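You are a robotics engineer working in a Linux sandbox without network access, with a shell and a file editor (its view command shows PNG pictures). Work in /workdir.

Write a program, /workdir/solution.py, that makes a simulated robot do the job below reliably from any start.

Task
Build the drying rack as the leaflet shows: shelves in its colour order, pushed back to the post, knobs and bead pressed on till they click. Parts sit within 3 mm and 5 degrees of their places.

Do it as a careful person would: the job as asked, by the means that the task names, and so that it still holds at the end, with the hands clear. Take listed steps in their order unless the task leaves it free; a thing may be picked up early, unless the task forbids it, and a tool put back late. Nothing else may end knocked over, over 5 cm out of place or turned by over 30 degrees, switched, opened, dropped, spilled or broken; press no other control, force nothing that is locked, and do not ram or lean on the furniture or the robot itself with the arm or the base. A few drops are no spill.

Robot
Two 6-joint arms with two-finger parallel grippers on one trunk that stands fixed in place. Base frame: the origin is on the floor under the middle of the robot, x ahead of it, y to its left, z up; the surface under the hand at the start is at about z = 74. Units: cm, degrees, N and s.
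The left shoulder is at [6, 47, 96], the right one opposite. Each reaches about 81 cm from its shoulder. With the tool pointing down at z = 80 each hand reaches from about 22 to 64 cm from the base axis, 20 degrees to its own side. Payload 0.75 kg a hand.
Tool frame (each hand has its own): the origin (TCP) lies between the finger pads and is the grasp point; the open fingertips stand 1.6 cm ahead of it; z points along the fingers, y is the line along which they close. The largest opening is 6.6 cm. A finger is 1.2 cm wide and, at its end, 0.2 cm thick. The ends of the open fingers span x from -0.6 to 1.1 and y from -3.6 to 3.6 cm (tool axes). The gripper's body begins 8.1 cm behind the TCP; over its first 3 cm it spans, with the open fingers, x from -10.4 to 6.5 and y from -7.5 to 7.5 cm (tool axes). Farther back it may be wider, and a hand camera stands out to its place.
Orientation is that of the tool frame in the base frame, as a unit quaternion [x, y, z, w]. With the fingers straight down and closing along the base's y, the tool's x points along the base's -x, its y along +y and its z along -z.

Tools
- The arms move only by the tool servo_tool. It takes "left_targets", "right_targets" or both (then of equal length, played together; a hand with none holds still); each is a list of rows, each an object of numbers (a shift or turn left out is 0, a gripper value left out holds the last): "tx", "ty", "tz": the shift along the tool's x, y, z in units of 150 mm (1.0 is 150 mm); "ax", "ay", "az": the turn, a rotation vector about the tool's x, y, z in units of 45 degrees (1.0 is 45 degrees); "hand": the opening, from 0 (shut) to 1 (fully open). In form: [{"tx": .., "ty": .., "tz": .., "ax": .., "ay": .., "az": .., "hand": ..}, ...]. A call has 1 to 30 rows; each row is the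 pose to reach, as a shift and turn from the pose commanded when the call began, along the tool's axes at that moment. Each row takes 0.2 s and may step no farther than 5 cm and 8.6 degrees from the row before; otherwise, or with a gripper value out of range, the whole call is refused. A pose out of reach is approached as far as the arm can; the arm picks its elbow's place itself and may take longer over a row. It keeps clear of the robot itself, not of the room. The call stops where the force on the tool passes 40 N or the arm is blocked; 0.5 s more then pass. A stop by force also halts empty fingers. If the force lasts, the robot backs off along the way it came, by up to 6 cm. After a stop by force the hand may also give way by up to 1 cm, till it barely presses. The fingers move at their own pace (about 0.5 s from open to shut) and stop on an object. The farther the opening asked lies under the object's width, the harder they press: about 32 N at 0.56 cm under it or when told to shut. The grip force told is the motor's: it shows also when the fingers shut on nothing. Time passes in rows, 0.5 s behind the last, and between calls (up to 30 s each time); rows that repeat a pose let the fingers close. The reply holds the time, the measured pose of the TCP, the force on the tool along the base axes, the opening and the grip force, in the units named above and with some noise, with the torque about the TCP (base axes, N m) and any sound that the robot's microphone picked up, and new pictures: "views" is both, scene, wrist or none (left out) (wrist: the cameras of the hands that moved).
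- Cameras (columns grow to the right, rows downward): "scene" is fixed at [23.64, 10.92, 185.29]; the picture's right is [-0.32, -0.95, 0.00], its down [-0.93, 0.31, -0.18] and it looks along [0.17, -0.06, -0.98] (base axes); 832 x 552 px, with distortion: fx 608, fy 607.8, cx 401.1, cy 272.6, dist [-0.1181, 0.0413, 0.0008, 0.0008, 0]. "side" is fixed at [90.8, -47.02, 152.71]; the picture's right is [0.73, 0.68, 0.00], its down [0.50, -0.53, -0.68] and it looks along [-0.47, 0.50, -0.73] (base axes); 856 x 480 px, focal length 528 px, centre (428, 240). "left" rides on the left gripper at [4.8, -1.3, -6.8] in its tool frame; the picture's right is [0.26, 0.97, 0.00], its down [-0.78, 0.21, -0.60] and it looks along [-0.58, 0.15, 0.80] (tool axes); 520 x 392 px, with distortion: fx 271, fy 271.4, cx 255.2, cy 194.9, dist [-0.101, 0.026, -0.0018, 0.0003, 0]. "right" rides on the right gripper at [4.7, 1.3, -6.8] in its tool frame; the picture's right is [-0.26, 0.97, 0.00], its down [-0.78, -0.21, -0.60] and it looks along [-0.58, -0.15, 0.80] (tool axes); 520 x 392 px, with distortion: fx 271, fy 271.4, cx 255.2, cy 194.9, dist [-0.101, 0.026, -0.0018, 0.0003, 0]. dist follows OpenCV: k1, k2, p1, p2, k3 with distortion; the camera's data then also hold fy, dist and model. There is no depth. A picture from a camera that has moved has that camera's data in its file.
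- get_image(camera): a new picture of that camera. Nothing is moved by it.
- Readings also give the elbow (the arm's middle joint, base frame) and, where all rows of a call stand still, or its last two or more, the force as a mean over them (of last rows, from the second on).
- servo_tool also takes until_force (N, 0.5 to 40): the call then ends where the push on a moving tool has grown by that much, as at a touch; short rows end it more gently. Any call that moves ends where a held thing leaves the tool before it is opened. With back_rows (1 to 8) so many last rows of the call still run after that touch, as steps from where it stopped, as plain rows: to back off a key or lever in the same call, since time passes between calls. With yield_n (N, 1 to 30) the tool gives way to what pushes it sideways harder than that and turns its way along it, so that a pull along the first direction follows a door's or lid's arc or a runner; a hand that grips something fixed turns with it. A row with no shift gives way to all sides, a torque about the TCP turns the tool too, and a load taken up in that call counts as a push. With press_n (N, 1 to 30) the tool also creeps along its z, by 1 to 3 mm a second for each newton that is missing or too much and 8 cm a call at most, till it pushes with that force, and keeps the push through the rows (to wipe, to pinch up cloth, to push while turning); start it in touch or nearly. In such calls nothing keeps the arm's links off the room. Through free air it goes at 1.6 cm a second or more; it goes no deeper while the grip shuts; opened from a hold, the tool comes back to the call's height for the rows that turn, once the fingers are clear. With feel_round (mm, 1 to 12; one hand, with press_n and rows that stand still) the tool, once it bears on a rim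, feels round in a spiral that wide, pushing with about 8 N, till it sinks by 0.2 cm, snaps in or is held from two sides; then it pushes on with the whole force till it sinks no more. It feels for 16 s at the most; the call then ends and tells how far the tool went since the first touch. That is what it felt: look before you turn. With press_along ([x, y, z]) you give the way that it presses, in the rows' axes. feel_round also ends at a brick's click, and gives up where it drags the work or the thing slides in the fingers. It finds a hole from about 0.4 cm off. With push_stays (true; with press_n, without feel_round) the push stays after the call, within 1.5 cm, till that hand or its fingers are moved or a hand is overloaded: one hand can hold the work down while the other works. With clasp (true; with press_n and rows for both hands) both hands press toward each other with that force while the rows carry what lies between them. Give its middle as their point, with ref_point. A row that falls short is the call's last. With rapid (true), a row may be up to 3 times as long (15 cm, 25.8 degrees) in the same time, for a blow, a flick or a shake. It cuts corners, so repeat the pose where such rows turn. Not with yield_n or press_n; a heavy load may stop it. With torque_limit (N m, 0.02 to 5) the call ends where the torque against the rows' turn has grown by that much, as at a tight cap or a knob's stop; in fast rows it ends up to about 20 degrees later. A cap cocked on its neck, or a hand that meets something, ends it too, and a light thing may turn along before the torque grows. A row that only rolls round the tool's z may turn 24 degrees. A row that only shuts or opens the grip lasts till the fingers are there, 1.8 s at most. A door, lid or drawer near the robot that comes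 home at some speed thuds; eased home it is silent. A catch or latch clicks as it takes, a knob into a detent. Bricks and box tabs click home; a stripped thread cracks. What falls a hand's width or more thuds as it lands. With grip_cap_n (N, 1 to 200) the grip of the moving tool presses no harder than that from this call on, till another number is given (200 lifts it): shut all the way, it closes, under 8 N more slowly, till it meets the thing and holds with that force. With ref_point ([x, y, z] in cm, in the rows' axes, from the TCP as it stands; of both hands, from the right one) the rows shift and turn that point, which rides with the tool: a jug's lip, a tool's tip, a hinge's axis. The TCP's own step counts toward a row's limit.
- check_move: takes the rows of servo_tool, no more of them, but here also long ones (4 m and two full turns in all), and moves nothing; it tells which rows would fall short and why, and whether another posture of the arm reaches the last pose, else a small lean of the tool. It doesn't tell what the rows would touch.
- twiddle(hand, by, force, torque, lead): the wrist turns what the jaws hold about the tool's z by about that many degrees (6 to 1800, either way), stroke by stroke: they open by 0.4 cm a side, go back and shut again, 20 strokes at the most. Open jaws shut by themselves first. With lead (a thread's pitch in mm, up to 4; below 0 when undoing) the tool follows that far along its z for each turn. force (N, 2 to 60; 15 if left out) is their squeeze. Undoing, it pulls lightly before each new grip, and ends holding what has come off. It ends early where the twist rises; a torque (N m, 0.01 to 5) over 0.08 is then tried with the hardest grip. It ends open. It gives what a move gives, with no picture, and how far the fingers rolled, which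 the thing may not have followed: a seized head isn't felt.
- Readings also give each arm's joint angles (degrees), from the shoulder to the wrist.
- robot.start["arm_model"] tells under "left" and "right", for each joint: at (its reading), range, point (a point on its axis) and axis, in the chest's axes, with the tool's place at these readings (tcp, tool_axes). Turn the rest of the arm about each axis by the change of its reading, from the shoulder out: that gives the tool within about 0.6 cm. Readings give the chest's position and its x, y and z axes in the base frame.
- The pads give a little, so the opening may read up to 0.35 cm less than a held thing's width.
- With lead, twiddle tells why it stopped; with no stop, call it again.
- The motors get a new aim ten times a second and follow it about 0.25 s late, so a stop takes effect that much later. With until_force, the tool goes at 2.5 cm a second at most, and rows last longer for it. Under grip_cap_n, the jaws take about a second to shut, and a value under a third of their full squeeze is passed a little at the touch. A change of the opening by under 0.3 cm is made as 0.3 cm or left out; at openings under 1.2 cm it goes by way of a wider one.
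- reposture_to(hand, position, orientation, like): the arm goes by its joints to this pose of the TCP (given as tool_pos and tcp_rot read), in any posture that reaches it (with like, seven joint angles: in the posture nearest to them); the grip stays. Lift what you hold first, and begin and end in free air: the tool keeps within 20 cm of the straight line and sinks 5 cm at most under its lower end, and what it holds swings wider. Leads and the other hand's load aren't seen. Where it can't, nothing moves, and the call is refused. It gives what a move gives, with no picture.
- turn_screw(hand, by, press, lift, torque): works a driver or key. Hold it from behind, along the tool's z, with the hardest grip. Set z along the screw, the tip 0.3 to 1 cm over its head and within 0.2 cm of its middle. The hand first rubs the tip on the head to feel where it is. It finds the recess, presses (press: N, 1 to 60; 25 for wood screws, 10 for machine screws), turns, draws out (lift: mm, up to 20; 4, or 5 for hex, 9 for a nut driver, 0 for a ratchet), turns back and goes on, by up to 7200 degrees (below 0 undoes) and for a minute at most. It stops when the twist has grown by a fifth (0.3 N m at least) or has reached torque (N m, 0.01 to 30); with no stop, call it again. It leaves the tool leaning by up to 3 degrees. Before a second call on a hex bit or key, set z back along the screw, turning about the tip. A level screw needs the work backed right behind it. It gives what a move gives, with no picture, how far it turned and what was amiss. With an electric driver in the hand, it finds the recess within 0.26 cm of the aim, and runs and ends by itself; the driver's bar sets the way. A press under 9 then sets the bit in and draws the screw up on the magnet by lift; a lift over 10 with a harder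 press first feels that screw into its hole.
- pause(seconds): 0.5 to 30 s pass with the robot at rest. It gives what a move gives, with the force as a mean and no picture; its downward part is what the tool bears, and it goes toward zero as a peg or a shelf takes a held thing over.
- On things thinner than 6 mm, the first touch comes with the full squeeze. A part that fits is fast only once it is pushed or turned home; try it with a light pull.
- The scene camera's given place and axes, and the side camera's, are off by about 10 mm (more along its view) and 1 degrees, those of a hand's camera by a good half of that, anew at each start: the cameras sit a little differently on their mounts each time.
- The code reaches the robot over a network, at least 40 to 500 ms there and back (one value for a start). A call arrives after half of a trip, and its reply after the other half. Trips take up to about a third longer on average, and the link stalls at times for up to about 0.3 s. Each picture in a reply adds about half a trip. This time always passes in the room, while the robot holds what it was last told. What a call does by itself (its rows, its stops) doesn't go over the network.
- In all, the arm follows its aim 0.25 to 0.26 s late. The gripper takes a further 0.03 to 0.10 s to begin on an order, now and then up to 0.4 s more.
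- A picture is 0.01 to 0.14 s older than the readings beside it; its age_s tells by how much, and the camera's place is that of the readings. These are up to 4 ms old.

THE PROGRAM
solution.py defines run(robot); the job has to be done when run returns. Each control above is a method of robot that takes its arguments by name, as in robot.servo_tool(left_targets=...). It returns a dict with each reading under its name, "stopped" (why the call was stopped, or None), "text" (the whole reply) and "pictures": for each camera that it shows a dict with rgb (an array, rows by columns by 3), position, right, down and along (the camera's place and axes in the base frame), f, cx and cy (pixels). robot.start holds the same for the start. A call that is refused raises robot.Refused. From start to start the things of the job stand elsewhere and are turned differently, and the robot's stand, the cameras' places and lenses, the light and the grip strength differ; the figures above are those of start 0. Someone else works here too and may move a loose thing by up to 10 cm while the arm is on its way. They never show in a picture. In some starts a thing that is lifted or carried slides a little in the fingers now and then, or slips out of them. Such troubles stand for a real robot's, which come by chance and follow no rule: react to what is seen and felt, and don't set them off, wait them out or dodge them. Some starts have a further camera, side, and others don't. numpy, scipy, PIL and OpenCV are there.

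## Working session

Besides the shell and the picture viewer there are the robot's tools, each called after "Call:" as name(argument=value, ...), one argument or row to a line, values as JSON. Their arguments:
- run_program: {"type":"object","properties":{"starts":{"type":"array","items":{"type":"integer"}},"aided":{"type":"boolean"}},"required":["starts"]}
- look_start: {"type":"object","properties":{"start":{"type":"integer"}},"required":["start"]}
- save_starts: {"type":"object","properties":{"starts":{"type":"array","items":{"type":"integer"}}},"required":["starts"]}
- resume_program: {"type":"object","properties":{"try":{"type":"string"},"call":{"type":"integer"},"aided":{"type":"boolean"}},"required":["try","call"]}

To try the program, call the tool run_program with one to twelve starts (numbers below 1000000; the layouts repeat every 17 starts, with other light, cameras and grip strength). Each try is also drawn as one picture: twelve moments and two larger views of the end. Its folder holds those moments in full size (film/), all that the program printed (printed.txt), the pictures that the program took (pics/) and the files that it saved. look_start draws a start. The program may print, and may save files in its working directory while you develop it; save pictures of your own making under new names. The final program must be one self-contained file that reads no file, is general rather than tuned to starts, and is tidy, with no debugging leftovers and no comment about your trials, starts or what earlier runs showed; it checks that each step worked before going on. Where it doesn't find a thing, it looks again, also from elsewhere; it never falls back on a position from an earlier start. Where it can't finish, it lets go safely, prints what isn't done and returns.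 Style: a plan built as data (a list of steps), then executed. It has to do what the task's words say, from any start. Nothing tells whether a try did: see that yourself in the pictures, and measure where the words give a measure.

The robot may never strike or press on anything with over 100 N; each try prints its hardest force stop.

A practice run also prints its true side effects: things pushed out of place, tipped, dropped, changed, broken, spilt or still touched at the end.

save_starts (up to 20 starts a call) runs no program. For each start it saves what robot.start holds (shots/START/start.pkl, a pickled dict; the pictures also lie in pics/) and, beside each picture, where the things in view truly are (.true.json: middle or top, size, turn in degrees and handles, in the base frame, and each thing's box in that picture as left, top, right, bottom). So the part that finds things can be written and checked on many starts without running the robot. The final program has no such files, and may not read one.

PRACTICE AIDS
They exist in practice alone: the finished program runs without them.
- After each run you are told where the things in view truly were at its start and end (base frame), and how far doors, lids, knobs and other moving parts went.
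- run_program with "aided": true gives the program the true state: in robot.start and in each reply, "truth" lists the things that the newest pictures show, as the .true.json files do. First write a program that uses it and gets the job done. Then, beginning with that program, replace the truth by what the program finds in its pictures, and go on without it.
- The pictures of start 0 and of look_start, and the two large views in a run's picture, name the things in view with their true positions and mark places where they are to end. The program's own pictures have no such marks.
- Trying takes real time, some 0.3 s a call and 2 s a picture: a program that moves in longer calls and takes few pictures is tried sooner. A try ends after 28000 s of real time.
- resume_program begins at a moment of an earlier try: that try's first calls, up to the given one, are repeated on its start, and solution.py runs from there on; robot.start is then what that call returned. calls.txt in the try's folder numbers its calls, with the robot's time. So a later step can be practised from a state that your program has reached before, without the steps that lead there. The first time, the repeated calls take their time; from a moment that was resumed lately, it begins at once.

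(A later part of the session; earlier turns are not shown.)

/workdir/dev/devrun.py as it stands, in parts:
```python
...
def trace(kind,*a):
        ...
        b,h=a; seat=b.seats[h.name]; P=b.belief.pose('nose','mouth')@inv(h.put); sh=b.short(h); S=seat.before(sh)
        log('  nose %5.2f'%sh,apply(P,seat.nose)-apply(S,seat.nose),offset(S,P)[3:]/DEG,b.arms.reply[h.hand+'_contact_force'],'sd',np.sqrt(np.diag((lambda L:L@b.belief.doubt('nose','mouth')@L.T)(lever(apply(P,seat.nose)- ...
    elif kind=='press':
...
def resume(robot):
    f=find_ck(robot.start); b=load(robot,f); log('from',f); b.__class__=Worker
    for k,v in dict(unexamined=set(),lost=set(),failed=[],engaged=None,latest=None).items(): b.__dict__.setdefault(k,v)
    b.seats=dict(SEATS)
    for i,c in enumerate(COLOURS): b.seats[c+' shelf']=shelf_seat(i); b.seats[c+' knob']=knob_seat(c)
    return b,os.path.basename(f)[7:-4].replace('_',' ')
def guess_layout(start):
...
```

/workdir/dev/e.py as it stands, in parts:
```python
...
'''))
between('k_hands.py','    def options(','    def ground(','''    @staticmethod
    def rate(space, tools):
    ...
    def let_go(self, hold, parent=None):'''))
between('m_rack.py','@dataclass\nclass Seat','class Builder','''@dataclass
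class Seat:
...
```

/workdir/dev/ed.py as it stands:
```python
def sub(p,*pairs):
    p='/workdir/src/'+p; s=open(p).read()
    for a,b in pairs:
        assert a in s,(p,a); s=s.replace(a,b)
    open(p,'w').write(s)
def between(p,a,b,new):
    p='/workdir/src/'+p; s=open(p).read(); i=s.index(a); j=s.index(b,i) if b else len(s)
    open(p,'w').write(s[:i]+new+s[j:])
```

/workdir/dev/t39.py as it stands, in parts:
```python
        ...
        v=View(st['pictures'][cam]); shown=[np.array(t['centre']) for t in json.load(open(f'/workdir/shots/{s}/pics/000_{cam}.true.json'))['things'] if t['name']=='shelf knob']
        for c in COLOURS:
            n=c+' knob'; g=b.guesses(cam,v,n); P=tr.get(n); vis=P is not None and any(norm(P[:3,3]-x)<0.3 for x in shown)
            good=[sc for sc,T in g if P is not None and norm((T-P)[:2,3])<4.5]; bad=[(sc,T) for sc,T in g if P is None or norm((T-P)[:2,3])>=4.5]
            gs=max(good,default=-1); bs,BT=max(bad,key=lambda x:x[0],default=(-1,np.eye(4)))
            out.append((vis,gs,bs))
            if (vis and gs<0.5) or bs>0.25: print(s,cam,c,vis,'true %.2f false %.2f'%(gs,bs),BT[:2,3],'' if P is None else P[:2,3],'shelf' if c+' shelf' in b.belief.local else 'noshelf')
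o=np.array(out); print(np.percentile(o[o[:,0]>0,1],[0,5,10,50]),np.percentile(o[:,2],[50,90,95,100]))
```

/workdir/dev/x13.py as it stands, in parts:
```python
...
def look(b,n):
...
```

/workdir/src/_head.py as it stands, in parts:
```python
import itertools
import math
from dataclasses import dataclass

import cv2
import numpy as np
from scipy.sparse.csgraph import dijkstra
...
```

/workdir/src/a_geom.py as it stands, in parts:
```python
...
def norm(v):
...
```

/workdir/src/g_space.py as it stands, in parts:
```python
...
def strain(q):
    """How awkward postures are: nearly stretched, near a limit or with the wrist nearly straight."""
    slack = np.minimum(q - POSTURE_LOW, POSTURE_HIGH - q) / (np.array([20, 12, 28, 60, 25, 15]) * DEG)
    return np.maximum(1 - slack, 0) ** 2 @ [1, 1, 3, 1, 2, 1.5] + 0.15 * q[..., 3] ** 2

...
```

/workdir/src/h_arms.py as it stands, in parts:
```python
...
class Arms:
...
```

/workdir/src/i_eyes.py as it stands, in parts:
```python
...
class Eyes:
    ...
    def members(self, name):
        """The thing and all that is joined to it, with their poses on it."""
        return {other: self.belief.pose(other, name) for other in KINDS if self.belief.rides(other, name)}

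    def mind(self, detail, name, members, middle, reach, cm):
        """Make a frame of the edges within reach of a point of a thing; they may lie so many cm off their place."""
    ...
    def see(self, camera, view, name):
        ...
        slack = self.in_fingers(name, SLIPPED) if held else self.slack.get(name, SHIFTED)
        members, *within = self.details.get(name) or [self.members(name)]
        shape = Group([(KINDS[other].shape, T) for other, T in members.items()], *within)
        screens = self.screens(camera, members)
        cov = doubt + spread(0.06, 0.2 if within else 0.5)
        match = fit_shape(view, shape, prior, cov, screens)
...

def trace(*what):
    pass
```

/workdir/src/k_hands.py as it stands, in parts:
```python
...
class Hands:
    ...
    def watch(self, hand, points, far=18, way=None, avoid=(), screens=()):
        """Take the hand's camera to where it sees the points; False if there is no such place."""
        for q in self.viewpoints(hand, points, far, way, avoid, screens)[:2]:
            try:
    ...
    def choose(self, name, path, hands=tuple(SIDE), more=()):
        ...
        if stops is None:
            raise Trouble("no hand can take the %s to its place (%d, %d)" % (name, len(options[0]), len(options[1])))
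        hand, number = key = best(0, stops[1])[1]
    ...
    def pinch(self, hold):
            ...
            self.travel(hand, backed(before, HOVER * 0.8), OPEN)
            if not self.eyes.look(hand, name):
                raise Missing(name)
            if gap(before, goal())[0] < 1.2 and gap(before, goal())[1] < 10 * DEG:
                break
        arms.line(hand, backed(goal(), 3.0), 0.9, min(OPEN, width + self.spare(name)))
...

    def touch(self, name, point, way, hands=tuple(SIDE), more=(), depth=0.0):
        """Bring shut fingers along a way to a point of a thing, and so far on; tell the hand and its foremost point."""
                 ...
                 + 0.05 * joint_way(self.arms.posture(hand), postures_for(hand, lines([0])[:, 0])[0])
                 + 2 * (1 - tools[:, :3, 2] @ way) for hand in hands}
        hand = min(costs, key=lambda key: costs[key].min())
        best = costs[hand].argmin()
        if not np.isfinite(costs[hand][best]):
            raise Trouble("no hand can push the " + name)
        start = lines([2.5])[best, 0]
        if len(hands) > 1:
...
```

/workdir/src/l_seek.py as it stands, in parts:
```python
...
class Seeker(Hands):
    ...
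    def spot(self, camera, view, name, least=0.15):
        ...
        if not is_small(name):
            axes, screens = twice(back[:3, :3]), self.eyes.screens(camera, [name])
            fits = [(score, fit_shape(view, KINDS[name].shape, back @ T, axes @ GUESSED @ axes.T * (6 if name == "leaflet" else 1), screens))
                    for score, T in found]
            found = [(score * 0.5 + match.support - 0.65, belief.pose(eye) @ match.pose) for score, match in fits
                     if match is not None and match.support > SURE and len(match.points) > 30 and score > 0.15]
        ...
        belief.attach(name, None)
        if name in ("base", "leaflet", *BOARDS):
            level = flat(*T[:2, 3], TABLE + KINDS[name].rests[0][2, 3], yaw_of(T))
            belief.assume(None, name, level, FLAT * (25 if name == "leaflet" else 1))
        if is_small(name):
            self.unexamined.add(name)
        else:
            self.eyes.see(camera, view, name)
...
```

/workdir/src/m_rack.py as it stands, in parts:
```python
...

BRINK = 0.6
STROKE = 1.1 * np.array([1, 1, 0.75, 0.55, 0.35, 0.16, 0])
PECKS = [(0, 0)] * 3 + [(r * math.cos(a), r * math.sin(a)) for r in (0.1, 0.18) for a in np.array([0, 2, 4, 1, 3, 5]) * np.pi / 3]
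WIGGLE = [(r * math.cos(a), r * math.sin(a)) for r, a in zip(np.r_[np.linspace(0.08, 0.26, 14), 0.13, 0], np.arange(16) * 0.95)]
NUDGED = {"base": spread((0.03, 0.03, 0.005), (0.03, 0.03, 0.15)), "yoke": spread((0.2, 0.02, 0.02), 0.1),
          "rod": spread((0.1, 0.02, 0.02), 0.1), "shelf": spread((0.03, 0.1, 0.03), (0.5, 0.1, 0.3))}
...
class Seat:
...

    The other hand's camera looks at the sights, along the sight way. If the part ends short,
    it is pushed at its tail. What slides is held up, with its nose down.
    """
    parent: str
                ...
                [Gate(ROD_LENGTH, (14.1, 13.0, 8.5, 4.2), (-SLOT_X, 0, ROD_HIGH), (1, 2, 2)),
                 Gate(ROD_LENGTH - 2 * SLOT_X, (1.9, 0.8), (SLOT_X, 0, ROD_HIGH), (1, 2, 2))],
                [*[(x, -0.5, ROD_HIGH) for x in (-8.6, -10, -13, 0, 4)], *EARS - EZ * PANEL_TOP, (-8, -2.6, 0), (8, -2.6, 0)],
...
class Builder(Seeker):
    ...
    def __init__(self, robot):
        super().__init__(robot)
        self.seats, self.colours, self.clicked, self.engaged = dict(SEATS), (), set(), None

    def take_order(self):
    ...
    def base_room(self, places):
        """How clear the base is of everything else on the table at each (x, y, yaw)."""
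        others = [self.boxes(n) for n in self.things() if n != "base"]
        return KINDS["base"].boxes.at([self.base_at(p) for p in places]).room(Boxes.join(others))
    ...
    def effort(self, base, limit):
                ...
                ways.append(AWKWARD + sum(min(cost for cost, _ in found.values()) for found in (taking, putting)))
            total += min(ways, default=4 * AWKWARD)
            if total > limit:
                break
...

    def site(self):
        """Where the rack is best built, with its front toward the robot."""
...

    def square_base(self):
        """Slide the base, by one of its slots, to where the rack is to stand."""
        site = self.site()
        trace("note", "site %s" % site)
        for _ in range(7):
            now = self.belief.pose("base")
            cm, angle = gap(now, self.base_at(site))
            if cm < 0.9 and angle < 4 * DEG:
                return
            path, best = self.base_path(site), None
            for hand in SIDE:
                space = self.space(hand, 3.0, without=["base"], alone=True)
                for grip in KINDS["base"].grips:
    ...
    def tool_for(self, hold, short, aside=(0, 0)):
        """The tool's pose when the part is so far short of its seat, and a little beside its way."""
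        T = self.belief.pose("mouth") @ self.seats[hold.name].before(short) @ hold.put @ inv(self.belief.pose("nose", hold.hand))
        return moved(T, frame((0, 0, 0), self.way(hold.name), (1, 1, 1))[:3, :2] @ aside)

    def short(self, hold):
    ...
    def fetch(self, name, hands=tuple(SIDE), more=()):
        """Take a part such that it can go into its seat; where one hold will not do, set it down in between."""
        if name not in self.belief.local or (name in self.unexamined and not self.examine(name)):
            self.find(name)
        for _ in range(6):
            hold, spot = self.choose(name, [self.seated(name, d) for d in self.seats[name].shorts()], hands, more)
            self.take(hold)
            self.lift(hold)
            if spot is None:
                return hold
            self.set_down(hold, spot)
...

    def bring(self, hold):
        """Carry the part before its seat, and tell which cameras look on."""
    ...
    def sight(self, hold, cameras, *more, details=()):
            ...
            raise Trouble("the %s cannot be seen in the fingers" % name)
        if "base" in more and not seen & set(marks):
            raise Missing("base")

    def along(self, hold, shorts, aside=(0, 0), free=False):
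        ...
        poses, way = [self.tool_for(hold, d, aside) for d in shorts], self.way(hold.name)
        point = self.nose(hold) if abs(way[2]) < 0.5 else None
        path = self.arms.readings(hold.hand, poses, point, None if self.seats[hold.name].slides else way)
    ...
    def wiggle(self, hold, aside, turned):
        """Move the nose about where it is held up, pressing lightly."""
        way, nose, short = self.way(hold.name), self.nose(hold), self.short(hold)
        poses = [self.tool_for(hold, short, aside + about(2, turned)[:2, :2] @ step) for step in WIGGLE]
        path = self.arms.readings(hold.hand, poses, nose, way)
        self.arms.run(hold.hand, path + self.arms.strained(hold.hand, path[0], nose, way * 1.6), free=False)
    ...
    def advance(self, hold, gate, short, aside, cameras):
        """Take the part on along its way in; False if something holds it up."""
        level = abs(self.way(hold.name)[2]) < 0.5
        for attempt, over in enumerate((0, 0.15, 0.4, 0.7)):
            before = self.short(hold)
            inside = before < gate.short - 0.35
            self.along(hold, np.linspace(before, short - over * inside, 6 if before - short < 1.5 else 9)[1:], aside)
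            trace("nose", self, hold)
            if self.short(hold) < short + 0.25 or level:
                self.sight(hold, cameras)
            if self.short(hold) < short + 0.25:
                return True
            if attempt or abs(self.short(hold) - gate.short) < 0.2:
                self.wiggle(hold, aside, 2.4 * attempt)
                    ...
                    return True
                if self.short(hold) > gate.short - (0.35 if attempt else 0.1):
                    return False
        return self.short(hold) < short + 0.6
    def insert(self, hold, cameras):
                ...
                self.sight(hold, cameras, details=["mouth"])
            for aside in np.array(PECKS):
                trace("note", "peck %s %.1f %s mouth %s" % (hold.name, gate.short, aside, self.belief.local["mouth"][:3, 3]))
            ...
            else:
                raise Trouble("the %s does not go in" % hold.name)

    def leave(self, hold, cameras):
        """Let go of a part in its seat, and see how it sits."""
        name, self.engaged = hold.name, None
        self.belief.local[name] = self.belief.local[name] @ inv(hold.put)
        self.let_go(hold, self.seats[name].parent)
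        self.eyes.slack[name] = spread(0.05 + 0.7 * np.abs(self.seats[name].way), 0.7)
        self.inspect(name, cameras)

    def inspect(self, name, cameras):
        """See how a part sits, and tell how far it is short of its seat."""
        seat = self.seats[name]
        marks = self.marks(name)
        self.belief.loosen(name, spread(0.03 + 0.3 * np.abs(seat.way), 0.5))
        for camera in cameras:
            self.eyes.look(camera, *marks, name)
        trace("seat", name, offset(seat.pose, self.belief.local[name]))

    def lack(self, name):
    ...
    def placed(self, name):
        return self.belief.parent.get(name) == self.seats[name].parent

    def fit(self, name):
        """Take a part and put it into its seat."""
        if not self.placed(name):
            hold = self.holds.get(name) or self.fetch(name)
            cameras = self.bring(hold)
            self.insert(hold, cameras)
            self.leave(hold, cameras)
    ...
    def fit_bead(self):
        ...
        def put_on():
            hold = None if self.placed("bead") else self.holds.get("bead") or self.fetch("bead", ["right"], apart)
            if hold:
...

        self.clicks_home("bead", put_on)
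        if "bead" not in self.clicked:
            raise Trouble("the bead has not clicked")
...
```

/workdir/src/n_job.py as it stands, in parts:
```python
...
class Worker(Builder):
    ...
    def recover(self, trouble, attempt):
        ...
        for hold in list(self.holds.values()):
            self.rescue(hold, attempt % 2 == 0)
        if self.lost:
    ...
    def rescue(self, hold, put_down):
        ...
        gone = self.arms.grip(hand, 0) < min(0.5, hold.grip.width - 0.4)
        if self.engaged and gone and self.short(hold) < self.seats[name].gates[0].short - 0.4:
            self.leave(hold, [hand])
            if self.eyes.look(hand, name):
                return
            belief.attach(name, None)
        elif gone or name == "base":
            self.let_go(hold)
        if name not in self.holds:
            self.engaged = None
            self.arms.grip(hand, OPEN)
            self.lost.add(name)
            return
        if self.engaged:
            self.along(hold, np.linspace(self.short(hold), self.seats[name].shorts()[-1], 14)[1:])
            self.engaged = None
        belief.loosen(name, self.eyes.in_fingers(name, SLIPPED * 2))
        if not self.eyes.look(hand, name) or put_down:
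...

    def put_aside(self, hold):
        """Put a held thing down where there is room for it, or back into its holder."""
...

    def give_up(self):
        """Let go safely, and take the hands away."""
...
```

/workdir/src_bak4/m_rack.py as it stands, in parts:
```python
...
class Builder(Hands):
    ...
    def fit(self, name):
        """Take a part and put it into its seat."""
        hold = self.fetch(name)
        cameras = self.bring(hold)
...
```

```bash
cd /workdir; grep "TROUBLE" runs/*/log.txt | grep -v "no hand\|reach" | cut -c6-120 | head -20; echo; grep -h " mouth sup" runs/033*/log.txt runs/027*/log.txt | awk '{print $4,$7}' | tr '\n' ';' | cut -c1-1500; cat runs/033_start66/printed.txt | head; tail -5 runs/033_start66/calls.txt
```

```text
019_start0/log.txt: 220  433.3 TROUBLE the post does not go in
019_start15/log.txt: 255  365.5 TROUBLE the move was stopped: stopped in row 1 (left hand): the arm was blocked (ar
019_start9/log.txt: 198  279.0 TROUBLE the right panel does not go in
021_start0/log.txt: 193  400.0 TROUBLE the post does not go in
021_start15/log.txt: 183  310.2 TROUBLE the post does not go in
021_start9/log.txt: 209  325.7 TROUBLE the post does not go in
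027_start0/log.txt:  34   97.0 TROUBLE the fingers did not get down to the base
027_start6/log.txt:  11   52.9 TROUBLE the base is not where it was
027_start6/log.txt:  13   84.6 TROUBLE the base is not where it was
027_start6/log.txt:  15  116.2 TROUBLE the base is not where it was
027_start9/log.txt: 264  395.5 TROUBLE the fingers did not shut on the bead as they should
027_start9/log.txt: 536  759.0 TROUBLE the move was stopped: stopped in row 4 (left hand): the force on the tool pa
032_start22/log.txt:  43  102.5 TROUBLE the red knob cannot be found
032_start22/log.txt:  64  144.0 TROUBLE the red knob cannot be found
032_start22/log.txt:  86  186.6 TROUBLE the red knob cannot be found
033_start51/log.txt: 289  425.5 TROUBLE the bead is not where it was

right 0.96;left 0.90;left 0.88;right 0.99;left 0.60;left 0.89;right 0.74;left 0.58;right 0.60;left 0.28;right 0.94;left 0.91;left 0.96;right 0.91;left 0.59;left 0.73;right 0.64;left 0.68;right 0.59;right 0.46;left 0.69;right 0.93;left 0.92;left 0.95;right 0.98;left 0.67;left 0.84;right 0.75;left 0.52;right 0.57;right 0.48;left 0.40;right 0.90;left 0.91;left 0.98;right 0.90;right 0.94;left 0.93;left 0.97;right 0.95;right 0.61;left 0.61;left 0.81;right 0.51;left 0.76;right 0.72;right 0.39;left 0.49;right 0.52;left 0.93;right 0.82;right 0.95;left 0.96;right 0.97;left 0.73;left 0.69;right 0.72;left 0.68;right 0.67;right 0.48;left 0.44;right 0.56;left 0.90;right 0.78;left 0.61;right 0.88;left 0.78;right 0.60;left 0.88;right 0.75;right 0.50;left 0.73;right 0.94;left 0.66;right 0.79;left 0.91;right 0.65;right 0.00;left 0.66;left 0.63;right 0.65;left 0.67;right 0.65;right 0.48;left 0.51;right 0.48;left 0.98;right 0.67;left 0.63;right 0.94;left 0.79;left 0.57;right 0.70;left 0.87;right 0.79;
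fit the post: out of the left arm's reach
fit the post: out of the left arm's reach
fit the post: out of the left arm's reach
fit the post: out of the left arm's reach
fit the post: out of the left arm's reach
fit the post: out of the left arm's reach
fit the post: out of the left arm's reach
fit the post: out of the left arm's reach
while letting go: out of the left arm's reach
failed fit the post
151 271.2 s servo_tool
152 273.1 s servo_tool
153 274.2 s servo_tool
154 275.2 s servo_tool
155 278.2 s servo_tool
```

```bash
cd /workdir/dev; cp -r ../src ../src_bak_033; cat > e1.py <<'E'
from ed import *
sub('l_seek.py',('''        if name in ("base", "leaflet", *BOARDS):
            level = flat(*T[:2, 3], TABLE + KINDS[name].rests[0][2, 3], yaw_of(T))
            belief.assume(None, name, level, FLAT * (25 if name == "leaflet" else 1))
''','''        if name in ("base", "leaflet", *BOARDS):
            level = flat(*T[:2, 3], TABLE + KINDS[name].rests[0][2, 3], yaw_of(T))
            belief.assume(None, name, level, FLAT * (25 if name == "leaflet" else 1))
        elif "shelf" in name and T[2, 3] < TABLE + 2:
            belief.assume(None, name, flat(*T[:2, 3], self.ground(T[:3, 3]), yaw_of(T)), spread((50, 50, 0.08), (1, 1, 500)))
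'''))
sub('g_space.py',('''(np.array([20, 12, 28, 60, 25, 15]) * DEG)
    return np.maximum(1 - slack, 0) ** 2 @ [1, 1, 3, 1, 2, 1.5]''','''(np.array([20, 12, 34, 60, 25, 15]) * DEG)
    return np.maximum(1 - slack, 0) ** 2 @ [1, 1, 7, 1, 2, 1.5]'''))
sub('m_rack.py',('''            total += min(ways, default=4 * AWKWARD)
''','''            total += min(ways, default=AWKWARD * (4 if putting else 8))
'''))
E
python e1.py; cd ..; (python dev/t13.py 0 1 2 3 4 5 6 7 8 > /tmp/t13a.txt 2>&1 &) ; mkdir -p /tmp/fk2; sed 's#/tmp/fk#/tmp/fk2#g' dev/t13.py > dev/t13b.py; timeout 560 python dev/t13b.py 9 10 11 12 13 14 15 16; cat /tmp/t13a.txt
```

```text
9 76s site 45 0 8 ['cost 15.0'] ['post left 3.5', 'blue shelf left 0.0 stops 3', 'yellow shelf left 3.0'] [] []
10 66s site 46 -0 8 ['cost 15.5'] ['post left 5.5', 'green shelf right 0.0 stops 3', 'green knob right 3.1 stops 3', 'green knob left 3.0', 'yellow shelf left 2.2'] [] []
11 91s site 45 6 8 ['cost 16.8'] ['blue shelf left 0.0 stops 3', 'yellow shelf left 4.1', 'red shelf right 0.0 stops 3'] [] []
12 49s site 45 0 8 ['cost 15.3'] ['post left 3.6', 'blue shelf left 3.6', 'green shelf right 0.1 stops 3', 'yellow knob left 2.2'] [] []
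13 65s site 45 0 8 ['cost 10.9'] ['post left 3.6', 'blue shelf left 0.0 stops 3'] [] []
14 76s site 45 -7 -24 ['cost 12.9'] ['post right 2.3', 'rod left 2.3', 'blue shelf left 0.0 stops 3', 'yellow knob left 2.2'] [] []
15 77s site 45 -0 8 ['cost 17.2'] ['post left 3.6', 'blue shelf left 0.0 stops 3', 'green shelf right 0.4 stops 3'] [] []
0 70s site 45 3 16 ['cost 10.5'] ['green shelf right 0.1 stops 3'] [] []
1 78s site 45 1 8 ['cost 20.6'] ['post left 2.9', 'blue shelf left 0.1 stops 3', 'green shelf right 0.2 stops 3', 'yellow shelf left 3.6', 'red shelf right 2.3'] [] []
2 96s site 45 6 8 ['cost 13.3'] ['blue shelf left 0.0 stops 3', 'blue knob left 7.3 stops 3', 'green shelf right 3.1'] [] []
3 96s site 45 14 16 ['cost 21.2'] ['right panel right 2.4', 'yoke right 1.1 stops 3', 'bead right 2.8', 'blue shelf left 0.1 stops 3', 'green shelf right 0.0 stops 3', 'green shelf right 2.1', 'yellow knob left 2.8'] [] []
4 83s site 45 6 16 ['cost 14.3'] ['yoke right 2.9', 'blue shelf left 0.1 stops 3', 'red shelf right 2.5'] [] []
5 65s site 44 -9 -32 ['cost 19.3'] ['post right 4.8', 'rod left 4.8', 'blue shelf left 0.0 stops 3'] [] []
6 60s site 45 -9 -24 ['cost 12.5'] ['post right 4.2', 'rod left 2.8'] [] []
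```

```bash
cd /workdir; cat /tmp/t13a.txt | tail -3; diff -r src src_bak_033; ps aux | grep t13 | head -3
```

```text
6 60s site 45 -9 -24 ['cost 12.5'] ['post right 4.2', 'rod left 2.8'] [] []
7 59s site 46 0 8 ['cost 13.6'] ['post left 5.5', 'blue shelf left 0.2 stops 3'] [] []
8 102s site 45 6 8 ['cost 21.5'] ['blue shelf left 0.0 stops 3', 'green shelf right 0.1 stops 3', 'yellow shelf left 4.1', 'red shelf right 0.0 stops 3'] [] []
diff -r src/g_space.py src_bak_033/g_space.py
32,33c32,33
<     slack = np.minimum(q - POSTURE_LOW, POSTURE_HIGH - q) / (np.array([20, 12, 34, 60, 25, 15]) * DEG)
<     return np.maximum(1 - slack, 0) ** 2 @ [1, 1, 7, 1, 2, 1.5] + 0.15 * q[..., 3] ** 2
---
>     slack = np.minimum(q - POSTURE_LOW, POSTURE_HIGH - q) / (np.array([20, 12, 28, 60, 25, 15]) * DEG)
>     return np.maximum(1 - slack, 0) ** 2 @ [1, 1, 3, 1, 2, 1.5] + 0.15 * q[..., 3] ** 2
diff -r src/l_seek.py src_bak_033/l_seek.py
89,90d88
<         elif "shelf" in name and T[2, 3] < TABLE + 2:
<             belief.assume(None, name, flat(*T[:2, 3], self.ground(T[:3, 3]), yaw_of(T)), spread((50, 50, 0.08), (1, 1, 500)))
diff -r src/m_rack.py src_bak_033/m_rack.py
140c140
<             total += min(ways, default=AWKWARD * (4 if putting else 8))
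---
>             total += min(ways, default=4 * AWKWARD)
agent    10642  0.0  0.0   4320  2672 ?        S    13:06   0:00 grep t13
```

```bash
cd /workdir; cat > dev/sup.py <<'E'
import sys,re
for d in sys.argv[1:]:
    L=open(d+'/log.txt').read().split('\n'); out=[]
    for i,l in enumerate(L):
        m=re.search(r' seat (.*?) \[',l)
        if m:
            j=i-1; s=[]
            while ' see ' in L[j]:
                k=re.search(r'see (\w+) (.*) sup ([\d.]+) n (\d+) far \d+ sur (\d+)',L[j])
                if k[2]==m[1]: s.append('%s/%s/%s'%(k[3][1:],k[4],k[5]))
                j-=1
            out.append(m[1].replace(' shelf','S').replace(' knob','K').replace(' panel','P')+' '+','.join(s))
        if 'miss poke' in l:
            j=i-1
            while ' see ' not in L[j]: j-=1
            k=re.search(r'see (\w+) (.*) sup ([\d.]+) n (\d+) far \d+ sur (\d+)',L[j]); out.append('(%s %s/%s)'%(k[2].replace(' shelf','S').replace(' knob','K'),k[3][1:],k[4]))
    print(d[5:],'; '.join(out))
E
python dev/sup.py runs/027_start15 runs/027_start0 runs/033_start53 runs/033_start60
```

```text
027_start15 leftP .73/564/1,.66/504/1; rightP .65/659/0,.78/648/0; post .95/84/1,.93/85/1; yoke .81/203/0,.94/221/1; rod .92/150/2,.76/147/6; bead .89/66/2; rod .83/102/0; blueS .70/286/6,.82/429/4; blueK .62/39/10,.72/59/4; blueS .73/149/2,.68/545/1; (blueS .60/582); blueS .64/541/1; greenS .60/324/3,.77/590/3; greenK .53/30/13,.67/45/2; greenS .66/251/1,.74/542/1; yellowS .66/262/1,.74/427/2; yellowK .70/41/4,.73/85/7; yellowS .69/389/1,.80/657/0; (yellowS .61/513); yellowS .61/503/0; redS .61/193/0,.71/433/1; redK .57/28/16,.86/44/10; redS .59/232/1,.78/501/0; (redS .78/354); redS .81/322/0
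027_start0 leftP .62/521/1,.63/485/0; rightP .62/571/1,.56/565/0; post .90/83/2,.62/92/2; yoke .83/285/1,.88/216/1; rod .70/117/2,.74/173/2; (rod .88/92); rod .81/88/0; bead .88/64/24; rod .85/98/1; blueS .61/203/2,.83/404/1
033_start53 leftP .70/545/0,.64/648/0; rightP .58/692/1,.63/518/0; post .92/87/1,.68/93/1; yoke .72/277/1,.90/206/1; rod .85/130/2,.80/148/2; (rod .73/80); rod .75/81/2; (rod .79/81); bead .96/70/1; (bead .89/87); rod .76/84/2
033_start60 leftP .71/628/0,.71/486/0; rightP .62/623/1,.77/633/0; post .97/84/0,.52/106/1; yoke .82/167/0,.92/253/0; rod .82/161/0,.76/175/1; (rod .83/77); rod .86/82/2; (rod .71/86); bead .89/70/3; (bead .91/91); rod .67/67/18
```

```bash
cd /workdir/dev; cat > e2.py <<'E'
from ed import *
sub('k_hands.py',('''        """Take the hand's camera to where it sees the points; False if there is no such place."""
        for q in self.viewpoints(hand, points, far, way, avoid, screens)[:2]:''','''        """Take an empty hand's camera to where it sees the points; False if there is no such place."""
        for q in [] if self.held(hand) else self.viewpoints(hand, points, far, way, avoid, screens)[:2]:'''),
('''                 + 2 * (1 - tools[:, :3, 2] @ way) for hand in hands}
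        hand = min(costs, key=lambda key: costs[key].min())
        best = costs[hand].argmin()
        if not np.isfinite(costs[hand][best]):
            raise Trouble("no hand can push the " + name)
''','''                 + 2 * (1 - tools[:, :3, 2] @ way) for hand in hands if not self.held(hand)}
        hand = min(costs, key=lambda key: costs[key].min(), default=None)
        if not hand or not np.isfinite(costs[hand].min()):
            raise Trouble("no hand can push the " + name)
        best = costs[hand].argmin()
'''),
('''        self.eyes.look(hand, name)
        self.arms.grip(hand, 0)
''','''        if not self.eyes.look(hand, name):
            raise Missing(name)
        self.arms.grip(hand, 0)
'''),
('''    def touch(self, name''','''    def suit(self, hold, path, more=()):
        """Turn a held thing, as it truly sits in the fingers, the best way for a path; False if no way will do."""
        turns = np.array(KINDS[hold.name].turns)
        space = self.space(hold.hand, hold.grip.width + SPARE, more=more, alone=True)
        costs = self.rate(space, np.array(path) @ (turns @ inv(self.belief.local[hold.name]))[:, None])
        hold.put = turns[costs.argmin()]
        return np.isfinite(costs.min())

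    def put_aside(self, hold):
        """Put a held thing down where there is room for it, or back into its holder."""
        name = hold.name
        places = self.spots(name)
        if name in HOLDERS:
            places.insert(0, self.belief.pose(HOLDERS[name][0]) @ HOLDERS[name][1])
        for place in places:
            if self.suit(hold, lifted(place)):
                return self.set_down(hold, place)
        raise Trouble("there is no place to put the %s down" % name)

    def touch(self, name'''))
between('n_job.py','    def put_aside','    def give_up','')
sub('n_job.py',('''            self.along(hold, np.linspace(self.short(hold), self.seats[name].shorts()[-1], 14)[1:])
            self.engaged = None
''','''            self.engaged = None
            self.draw_out(hold)
'''),
('''        if self.engaged and gone and self.short(hold) < self.seats[name].gates[0].short - 0.4:
            self.leave(hold, [hand])
            if self.eyes.look(hand, name):
                return
            belief.attach(name, None)
        elif gone or name == "base":
            self.let_go(hold)
        if name not in self.holds:
            self.engaged = None
            self.arms.grip(hand, OPEN)
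''','''        if gone or name == "base":
            inside = self.engaged and self.short(hold) < self.seats[name].gates[0].short
            self.engaged = None
            self.let_go(hold, self.seats[name].parent if inside else None)
            self.arms.grip(hand, OPEN)
'''),
('''            self.rescue(hold, attempt % 2 == 0)''','''            self.rescue(hold, attempt % 2 == 0 or bool(self.lost - {"base"}))'''))
sub('m_rack.py',
('''BRINK = 0.6
''','''BRINK = 0.6
SWAY = 0.6
SAG = 0.08
'''),
('''    The other hand's camera looks at the sights, along the sight way. If the part ends short,
    it is pushed at its tail. What slides is held up, with its nose down.
''','''    The other hand's camera looks at the sights, along the sight way. If the part ends short,
    it is pushed at its tail. What slides is held up, with its nose down.
'''),
('''(1.9, 0.8), (SLOT_X''','''(1.9, 0.95, 0.1), (SLOT_X'''),
('''        """The tool's pose when the part is so far short of its seat, and a little beside its way."""
        T = self.belief.pose("mouth") @ self.seats[hold.name].before(short) @ hold.put @ inv(self.belief.pose("nose", hold.hand))
        return moved(T, frame((0, 0, 0), self.way(hold.name), (1, 1, 1))[:3, :2] @ aside)
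''','''        """The tool's pose when the part is so far short of its seat, with its nose a little beside its way.

        A part that already runs through one opening is swung about it.
        """
        seat, way = self.seats[hold.name], self.way(hold.name)
        T, step = self.belief.pose("mouth") @ seat.before(short), self.across(hold.name) @ aside
        depth = seat.gates[0].short - short
        if len(seat.gates) > 1 and depth > 4:
            pivot = apply(T, seat.nose) - way * depth
            T = pose(pivot, rot(np.cross(way, step) / depth)) @ pose(-pivot) @ T
        else:
            T = moved(T, step)
        return T @ hold.put @ inv(self.belief.pose("nose", hold.hand))

    def across(self, name):
        """Two directions across a part's way in; the second is upward if the way is level."""
        return frame((0, 0, 0), self.way(name), (0.1, 0.1, 1))[:3, :2]

    def is_level(self, name):
        return abs(self.way(name)[2]) < 0.5

    def sway(self, name):
        """How far the rack's top has given way to a part, beyond the play of its joints."""
        parent = self.seats[name].parent
        given = self.belief.pose(parent) - self.belief.pose("base") @ self.in_rack(parent)
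        return max(0.0, self.way(name) @ given[:3, 3] - SWAY)
'''),
('''        if name not in self.belief.local or (name in self.unexamined and not self.examine(name)):
            self.find(name)
        for _ in range(6):
            hold, spot = self.choose(name, [self.seated(name, d) for d in self.seats[name].shorts()], hands, more)
            self.take(hold)
            self.lift(hold)
            if spot is None:
''','''        def path():
            return [self.seated(name, d) for d in self.seats[name].shorts()]

        for hold in list(self.holds.values()):
            if hold.name == name and self.suit(hold, path(), more):
                return hold
            self.put_aside(hold)
        if name not in self.belief.local or (name in self.unexamined and not self.examine(name)):
            self.find(name)
        for _ in range(6):
            hold, spot = self.choose(name, path(), hands, more)
            stuck = self.placed(name)
            self.take(hold)
            (self.draw_out if stuck else self.lift)(hold)
            if spot is None:
'''),
('''    def bring(self''','''    def draw_out(self, hold):
        """Draw a held part out of its seat along its own line, as it is."""
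        name, seat, T = hold.name, self.seats[hold.name], self.belief.pose(hold.name)
        axis = T[:3, :3] @ seat.way @ seat.pose[:3, :3] if False else T[:3, :3] @ (seat.way @ seat.pose[:3, :3])
        out = seat.shorts()[-1] - self.way(name) @ (self.seated(name) - T)[:3, 3]
        goal = moved(self.arms.tool(hold.hand), -axis * np.sign(axis @ self.way(name)) * max(out, 0))
        self.arms.line(hold.hand, goal, 0.7, free=False)

    def bring(self'''),
('''T[:3, :3] @ seat.way @ seat.pose[:3, :3] if False else ''',''),
('''        if "base" in more and not seen & set(marks):
            raise Missing("base")
''','''        if "base" in more and marks[-1] not in seen and len(cameras) + (name == "bead") > 1:
            raise Missing(marks[-1] if "base" in seen else "base")
        if "base" in more and not seen & set(marks):
            raise Missing("base")
'''),
('''        point = self.nose(hold) if abs(way[2]) < 0.5 else None''','''        point = self.nose(hold) if self.is_level(hold.name) else None'''),
('''        way, nose, short = self.way(hold.name), self.nose(hold), self.short(hold)
        poses = [self.tool_for(hold, short, aside + about(2, turned)[:2, :2] @ step) for step in WIGGLE]
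''','''        way, nose, middle = self.way(hold.name), self.nose(hold), self.tool_for(hold, self.short(hold), aside)
        poses = moved(middle, np.array(WIGGLE) @ about(2, turned)[:2, :2] @ self.across(hold.name).T)
'''),
('''        level = abs(self.way(hold.name)[2]) < 0.5
        for attempt, over in enumerate((0, 0.15, 0.4, 0.7)):
            before = self.short(hold)
            inside = before < gate.short - 0.35
            self.along(hold, np.linspace(before, short - over * inside, 6 if before - short < 1.5 else 9)[1:], aside)
            trace("nose", self, hold)
            if self.short(hold) < short + 0.25 or level:
''','''        for attempt, over in enumerate((0, 0.15, 0.4, 0.7)):
            before = self.short(hold)
            inside = before < gate.short - 0.35
            self.along(hold, np.linspace(before, short - over * inside, 6 if before - short < 1.5 else 9)[1:], aside)
            trace("nose", self, hold)
            if self.short(hold) < short + 0.25 or self.is_level(hold.name):
'''),
('''            if attempt or abs(self.short(hold) - gate.short) < 0.2:''','''            if attempt or abs(self.short(hold) - gate.short) < 0.2 or self.sway(hold.name) > 0.4:'''),
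('''                if self.short(hold) > gate.short - (0.35 if attempt else 0.1):
''','''                if self.short(hold) > gate.short - (0.35 if attempt else 0.1) or self.sway(hold.name) > 0.6:
'''),
('''            for aside in np.array(PECKS):''','''            for aside in np.array(PECKS) + (0, SAG * self.is_level(hold.name)):'''),
('''                raise Trouble("the %s does not go in" % hold.name)
''','''                raise Trouble("the %s does not go in" % hold.name)
        if self.sway(hold.name) > 0.2:
            self.along(hold, self.short(hold) + np.linspace(0, min(self.sway(hold.name) + 0.2, 1.0), 6)[1:])
            self.sight(hold, cameras)
'''),
('''        self.eyes.slack[name] = spread(0.05 + 0.7 * np.abs(self.seats[name].way), 0.7)
''','''        self.eyes.slack[name] = LOOSE.get(name.split()[-1], spread(0.05 + 0.7 * np.abs(self.seats[name].way), 1.5))
'''),
('''NUDGED = {''','''LOOSE = {"yoke": spread((0.7, 0.05, 0.5), (0.7, 1.5, 0.7)), "rod": spread((1.2, 0.1, 0.2), (0.7, 3, 0.7)),
         "shelf": spread((0.08, 1.0, 0.15), (3, 0.7, 0.7))}
NUDGED = {'''),
('''    def inspect(self, name, cameras):
        """See how a part sits, and tell how far it is short of its seat."""
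        seat = self.seats[name]
        marks = self.marks(name)
        self.belief.loosen(name, spread(0.03 + 0.3 * np.abs(seat.way), 0.5))
        for camera in cameras:
            self.eyes.look(camera, *marks, name)
        trace("seat", name, offset(seat.pose, self.belief.local[name]))
''','''    def inspect(self, name, cameras, enough=all):
        """See how a part sits in its seat. Of a small one it is the click that tells."""
        seat = self.seats[name]
        marks = self.marks(name)
        self.belief.loosen(name, spread(0.03 + 0.3 * np.abs(seat.way), 0.5))
        seen = [name in self.eyes.look(camera, *marks, name) for camera in cameras]
        trace("seat", name, offset(seat.pose, self.belief.local[name]))
        if not enough(seen) and not is_small(name):
            raise Missing(name)

    def guesses(self, camera, view, name):
        """A part that was left in its seat may also be anywhere along its way in."""
        found = super().guesses(camera, view, name)
        if self.placed(name) and not is_small(name):
            way, droop = self.way(name), np.cross(EZ, self.way(name)) * 6 * DEG
            for short in np.arange(0, self.seats[name].gates[0].short, 1.0):
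                found += [(0.5, nudge(self.seated(name), np.r_[-way * short, droop * k]))
                          for k in ((-1, 0, 1) if self.is_level(name) else (0,))]
        return found

    def find(self, name):
        """Look for a thing; a part that is still on its way in stays with its parent."""
        placed = self.placed(name)
        super().find(name)
        if placed:
            seat, d = self.seats[name], offset(self.seated(name), self.belief.pose(name))
            if norm(np.cross(self.way(name), d[:3])) < 2 and norm(d[3:]) < 15 * DEG:
                self.belief.attach(name, seat.parent)
                if not self.stuck(name):
                    self.belief.assume(seat.parent, name, seat.pose, spread(0.1 + 50 * np.abs(seat.way), 1.5))
'''),
('''        return self.belief.parent.get(name) == self.seats[name].parent
''','''        return name in self.seats and self.belief.parent.get(name) == self.seats[name].parent

    def stuck(self, name):
        """Whether a part that has been let go is too far out to be pushed home."""
        gates = self.seats[name].gates
        return self.lack(name) > (gates[0].short - 0.4 if len(gates) == 1 else gates[-1].short - 1.2)
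'''),
('''        if not self.placed(name):
            hold = self.holds.get(name) or self.fetch(name)
            cameras''','''        if not self.placed(name) or self.stuck(name):
            hold = self.fetch(name)
            cameras'''),
('''self.holds.get("bead") or self.fetch("bead"''','''self.fetch("bead"'''),
('''            hold = self.holds.get(name) or self.fetch(name)''','''            hold = self.fetch(name)'''),
('''        self.clicks_home("bead", put_on)
''','''        self.fit("rod")
        self.clicks_home("bead", put_on)
'''),
('''        if not self.placed(name):
            self.clicks_home(name, put_on)''','''        self.fit(shelf)
        if not self.placed(name):
            self.clicks_home(name, put_on)'''),
('''            self.inspect(name, cameras)
        for name in sliding:
            self.push_home(name, 0.1 * (name == "rod"))''','''            self.inspect(name, cameras, any)
        for name in sliding:
            self.push_home(name, 0.1 * (name == "rod"))'''),
)
sub('m_rack.py',('''        if "base" in more and marks[-1] not in seen and len(cameras) + (name == "bead") > 1:
            raise Missing(marks[-1] if "base" in seen else "base")
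        if "base" in more and not seen & set(marks):
            raise Missing("base")
''','''        if "base" in more and marks[-1] not in seen:
            raise Missing(marks[-1] if "base" in seen else "base")
'''))
E
python e2.py; cd ..; grep -n "def sight" -A14 src/m_rack.py; for r in 027_start15; do grep -B3 -A0 "mouth sup" runs/$r/log.txt | grep -v "mouth\|nose\|--" | awk '{printf "%s %s %s %s %s|", $1,substr($4,1,1),$5,$6,($7=="sup"?$8:$7)}' | cut -c1-2500; done
```

```text
351:    def sight(self, hold, cameras, *more, details=()):
352-        """See how the part lies to its seat."""
353-        name = hold.name
354-        marks = self.marks(name, *more)
355-        details = [*details, *["nose"] * bool(KINDS[name].shape.radius > 7 and name != "yoke" and "shelf" not in name)]
356-        self.belief.loosen(name, self.eyes.in_fingers(name, spread((0.015, 0.005, 0.015), (0.1, 0.3, 0.1))))
357-        seen = set().union(*[self.eyes.look(camera, *marks, name, *details) for camera in cameras])
358-        trace("nose", self, hold)
359-        if name not in seen:
360-            raise Trouble("the %s cannot be seen in the fingers" % name)
361-        if "base" in more and marks[-1] not in seen:
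362-            raise Missing(marks[-1] if "base" in seen else "base")
363-
364-    def along(self, hold, shorts, aside=(0, 0), free=False):
365-        """Take the part through points of its way in."""
52 l left panel 0.73|53 r base sup 0.85|53 r left panel 0.75|146 l base sup 0.87|146 l right panel 0.69|213 r base sup 0.62|213 r post sup 0.95|245 r yoke sup 0.90|246 l base sup 0.68|246 l yoke sup 0.78|284 l base sup 0.66|284 l yoke sup 0.83|284 l rod sup 0.62|285 r base sup 0.71|285 r yoke sup 0.82|285 r rod sup 0.92|301 l yoke sup 0.78|301 l rod sup 0.62|302 r yoke sup 0.77|302 r rod sup 0.87|329 r base sup 0.63|329 r rod sup 0.49|329 r bead sup 0.92|330 l base sup 0.66|330 l rod sup 0.83|330 l bead sup 0.76|373 l blue shelf 0.76|374 r base sup 0.64|374 r blue shelf 0.82|409 l base sup 0.60|409 l blue shelf 0.80|409 l blue knob 0.87|410 r base sup 0.59|410 r blue shelf 0.79|410 r blue knob 0.49|474 r green shelf 0.81|475 l base sup 0.60|475 l green shelf 0.80|508 r base sup 0.68|508 r green shelf 0.79|508 r green knob 0.77|509 l base sup 0.58|509 l green shelf 0.71|509 l green knob 0.58|542 l yellow shelf 0.81|543 r base sup 0.61|543 r yellow shelf 0.81|581 l base sup 0.62|581 l yellow shelf 0.78|581 l yellow knob 0.68|582 r base sup 0.63|582 r yellow shelf 0.71|582 r yellow knob 0.63|624 r base sup 0.54|624 r red shelf 0.83|625 l base sup 0.58|625 l red shelf 0.72|660 r base sup 0.65|660 r red shelf 0.80|660 r red knob 0.81|661 l base sup 0.59|661 l red shelf 0.65|661 l red knob 0.66|
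```

```bash
cd /workdir/dev; cat > e3.py <<'E'
from ed import *
sub('i_eyes.py',('''    def mind(self''','''    def model(self, camera, name):
        """The edges of a thing with all that is joined to it, or of a detail, and what may hide them from a camera."""
        members, *within = self.details.get(name) or [{name: np.eye(4), **self.members(name)}]
        return Group([(KINDS[other].shape, T) for other, T in members.items()], *within), self.screens(camera, members)

    def mind(self'''),
('''        return {other: self.belief.pose(other, name) for other in KINDS if self.belief.rides(other, name)}''',
'''        return {other: np.eye(4) if other == name else self.belief.pose(other, name)
                for other in KINDS if self.belief.rides(other, name)}'''),
('[{name: np.eye(4), **self.members(name)}]','[self.members(name)]'),
('''        members, *within = self.details.get(name) or [self.members(name)]
        shape = Group([(KINDS[other].shape, T) for other, T in members.items()], *within)
        screens = self.screens(camera, members)
        cov = doubt + spread(0.06, 0.2 if within else 0.5)''','''        (shape, screens), within = self.model(camera, name), name in self.details
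        cov = doubt + spread(0.06, 0.2 if within else 0.5)'''))
sub('l_seek.py',('''            axes, screens = twice(back[:3, :3]), self.eyes.screens(camera, [name])
            fits = [(score, fit_shape(view, KINDS[name].shape, back @ T, axes @ GUESSED @ axes.T * (6 if name == "leaflet" else 1), screens))
                    for score, T in found]
''','''            axes, (shape, screens) = twice(back[:3, :3]), self.eyes.model(camera, name)
            cov = axes @ GUESSED @ axes.T * (6 if name == "leaflet" else 1)
            found += [(0.4, belief.pose(name))] if name in belief.local else []
            fits = [(score, fit_shape(view, shape, back @ T, cov, screens)) for score, T in found]
'''))
sub('m_rack.py',('''        self.seats, self.colours, self.clicked, self.engaged = dict(SEATS), (), set(), None
''','''        self.seats, self.colours, self.clicked = dict(SEATS), (), set()
        self.site, self.engaged = None, None
'''),('    def site(self):','    def best_site(self):'),
('''    def square_base(self):
        """Slide the base, by one of its slots, to where the rack is to stand."""
        site = self.site()
        trace("note", "site %s" % site)
        for _ in range(7):
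            now = self.belief.pose("base")
            cm, angle = gap(now, self.base_at(site))
            if cm < 0.9 and angle < 4 * DEG:
                return
            path, best = self.base_path(site), None
            for hand in SIDE:
''','''    def square_base(self, within=0.9):
        """Slide the base, by one of its slots, to where the rack is to stand."""
        if self.site is None or self.base_room([self.site])[0] < 0:
            self.site = self.best_site()
        trace("note", "site %s" % self.site)
        for _ in range(7):
            now = self.belief.pose("base")
            cm, angle = gap(now, self.base_at(self.site))
            if cm < within and angle < 4.4 * DEG * within:
                return
            path, best, within = self.base_path(self.site), None, 0.9
            for hand in self.free_hands(now[:3, 3]):
'''),
('''        others = [self.boxes(n) for n in self.things() if n != "base"]''','''        others = [self.boxes(n) for n in self.things() if n != "base" and not self.belief.holder(n)]'''),
('''        """Take a part and put it into its seat."""
        if not self.placed(name) or self.stuck(name):
''','''        """Take a part and put it into its seat."""
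        if not any(map(self.placed, self.seats)):
            self.square_base(2.5)
        if not self.placed(name) or self.stuck(name):
'''))
sub('../dev/devrun.py',('dict(unexamined=set(),','dict(site=None,unexamined=set(),'),
('''    return b,os.path''','''    for c in COLOURS:
        n=c+' shelf'
        if b.belief.parent.get(n,1) is None: T=b.belief.pose(n); b.belief.loosen(n,spread((0,0,0.5),0)); b.belief.assume(None,n,flat(*T[:2,3],b.ground(T[:3,3]),yaw_of(T)),spread((50,50,0.08),(1,1,500)))
    for n in b.seats:
        if b.placed(n) and n.split()[-1] in LOOSE: b.eyes.slack[n]=LOOSE[n.split()[-1]]
    return b,os.path'''),
("""'sd',np.sqrt(""","""'lean %.2f'%(b.way(h.name)@(b.belief.pose(seat.parent)-b.belief.pose('base')@b.in_rack(seat.parent))[:3,3]),'sd',np.sqrt("""))
E
python e3.py; cd ..; cat > dev/build.py <<'E'
"""Join the sources into one file, without the tracing."""
import glob,re,ast,sys
parts=[open('/workdir/src/_head.py').read()]+[open(f).read() for f in sorted(glob.glob('/workdir/src/[a-y]_*.py'))]
s='\n\n\n'.join(p.strip('\n') for p in parts)+'\n'
s=s.replace('\n\n\ndef trace(*what):\n    pass','')
s=''.join(l for l in s.splitlines(True) if not re.match(r'\s*trace\(',l))
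assert 'trace' not in s, [l for l in s.split('\n') if 'trace' in l]
ast.parse(s); open(sys.argv[1] if len(sys.argv)>1 else '/workdir/solution.py','w').write(s); print(len(s.split('\n')),'lines')
E
sed -i 's/ to its place (%d, %d)" % (name, len(options\[0\]), len(options\[1\])))/ to its place" % name)/' src/k_hands.py; python dev/build.py /tmp/sol.py; python -m pyflakes /tmp/sol.py 2>&1 | head; timeout 300 python dev/t13.py 0 6
```

```text
2964 lines
python3.13: No module named pyflakes
0 129s site 45 3 16 ['cost 10.5'] ['green shelf right 0.1 stops 3'] [] []
6 107s site 45 -9 -24 ['cost 12.5'] ['post right 4.2', 'rod left 2.8'] [] []
```

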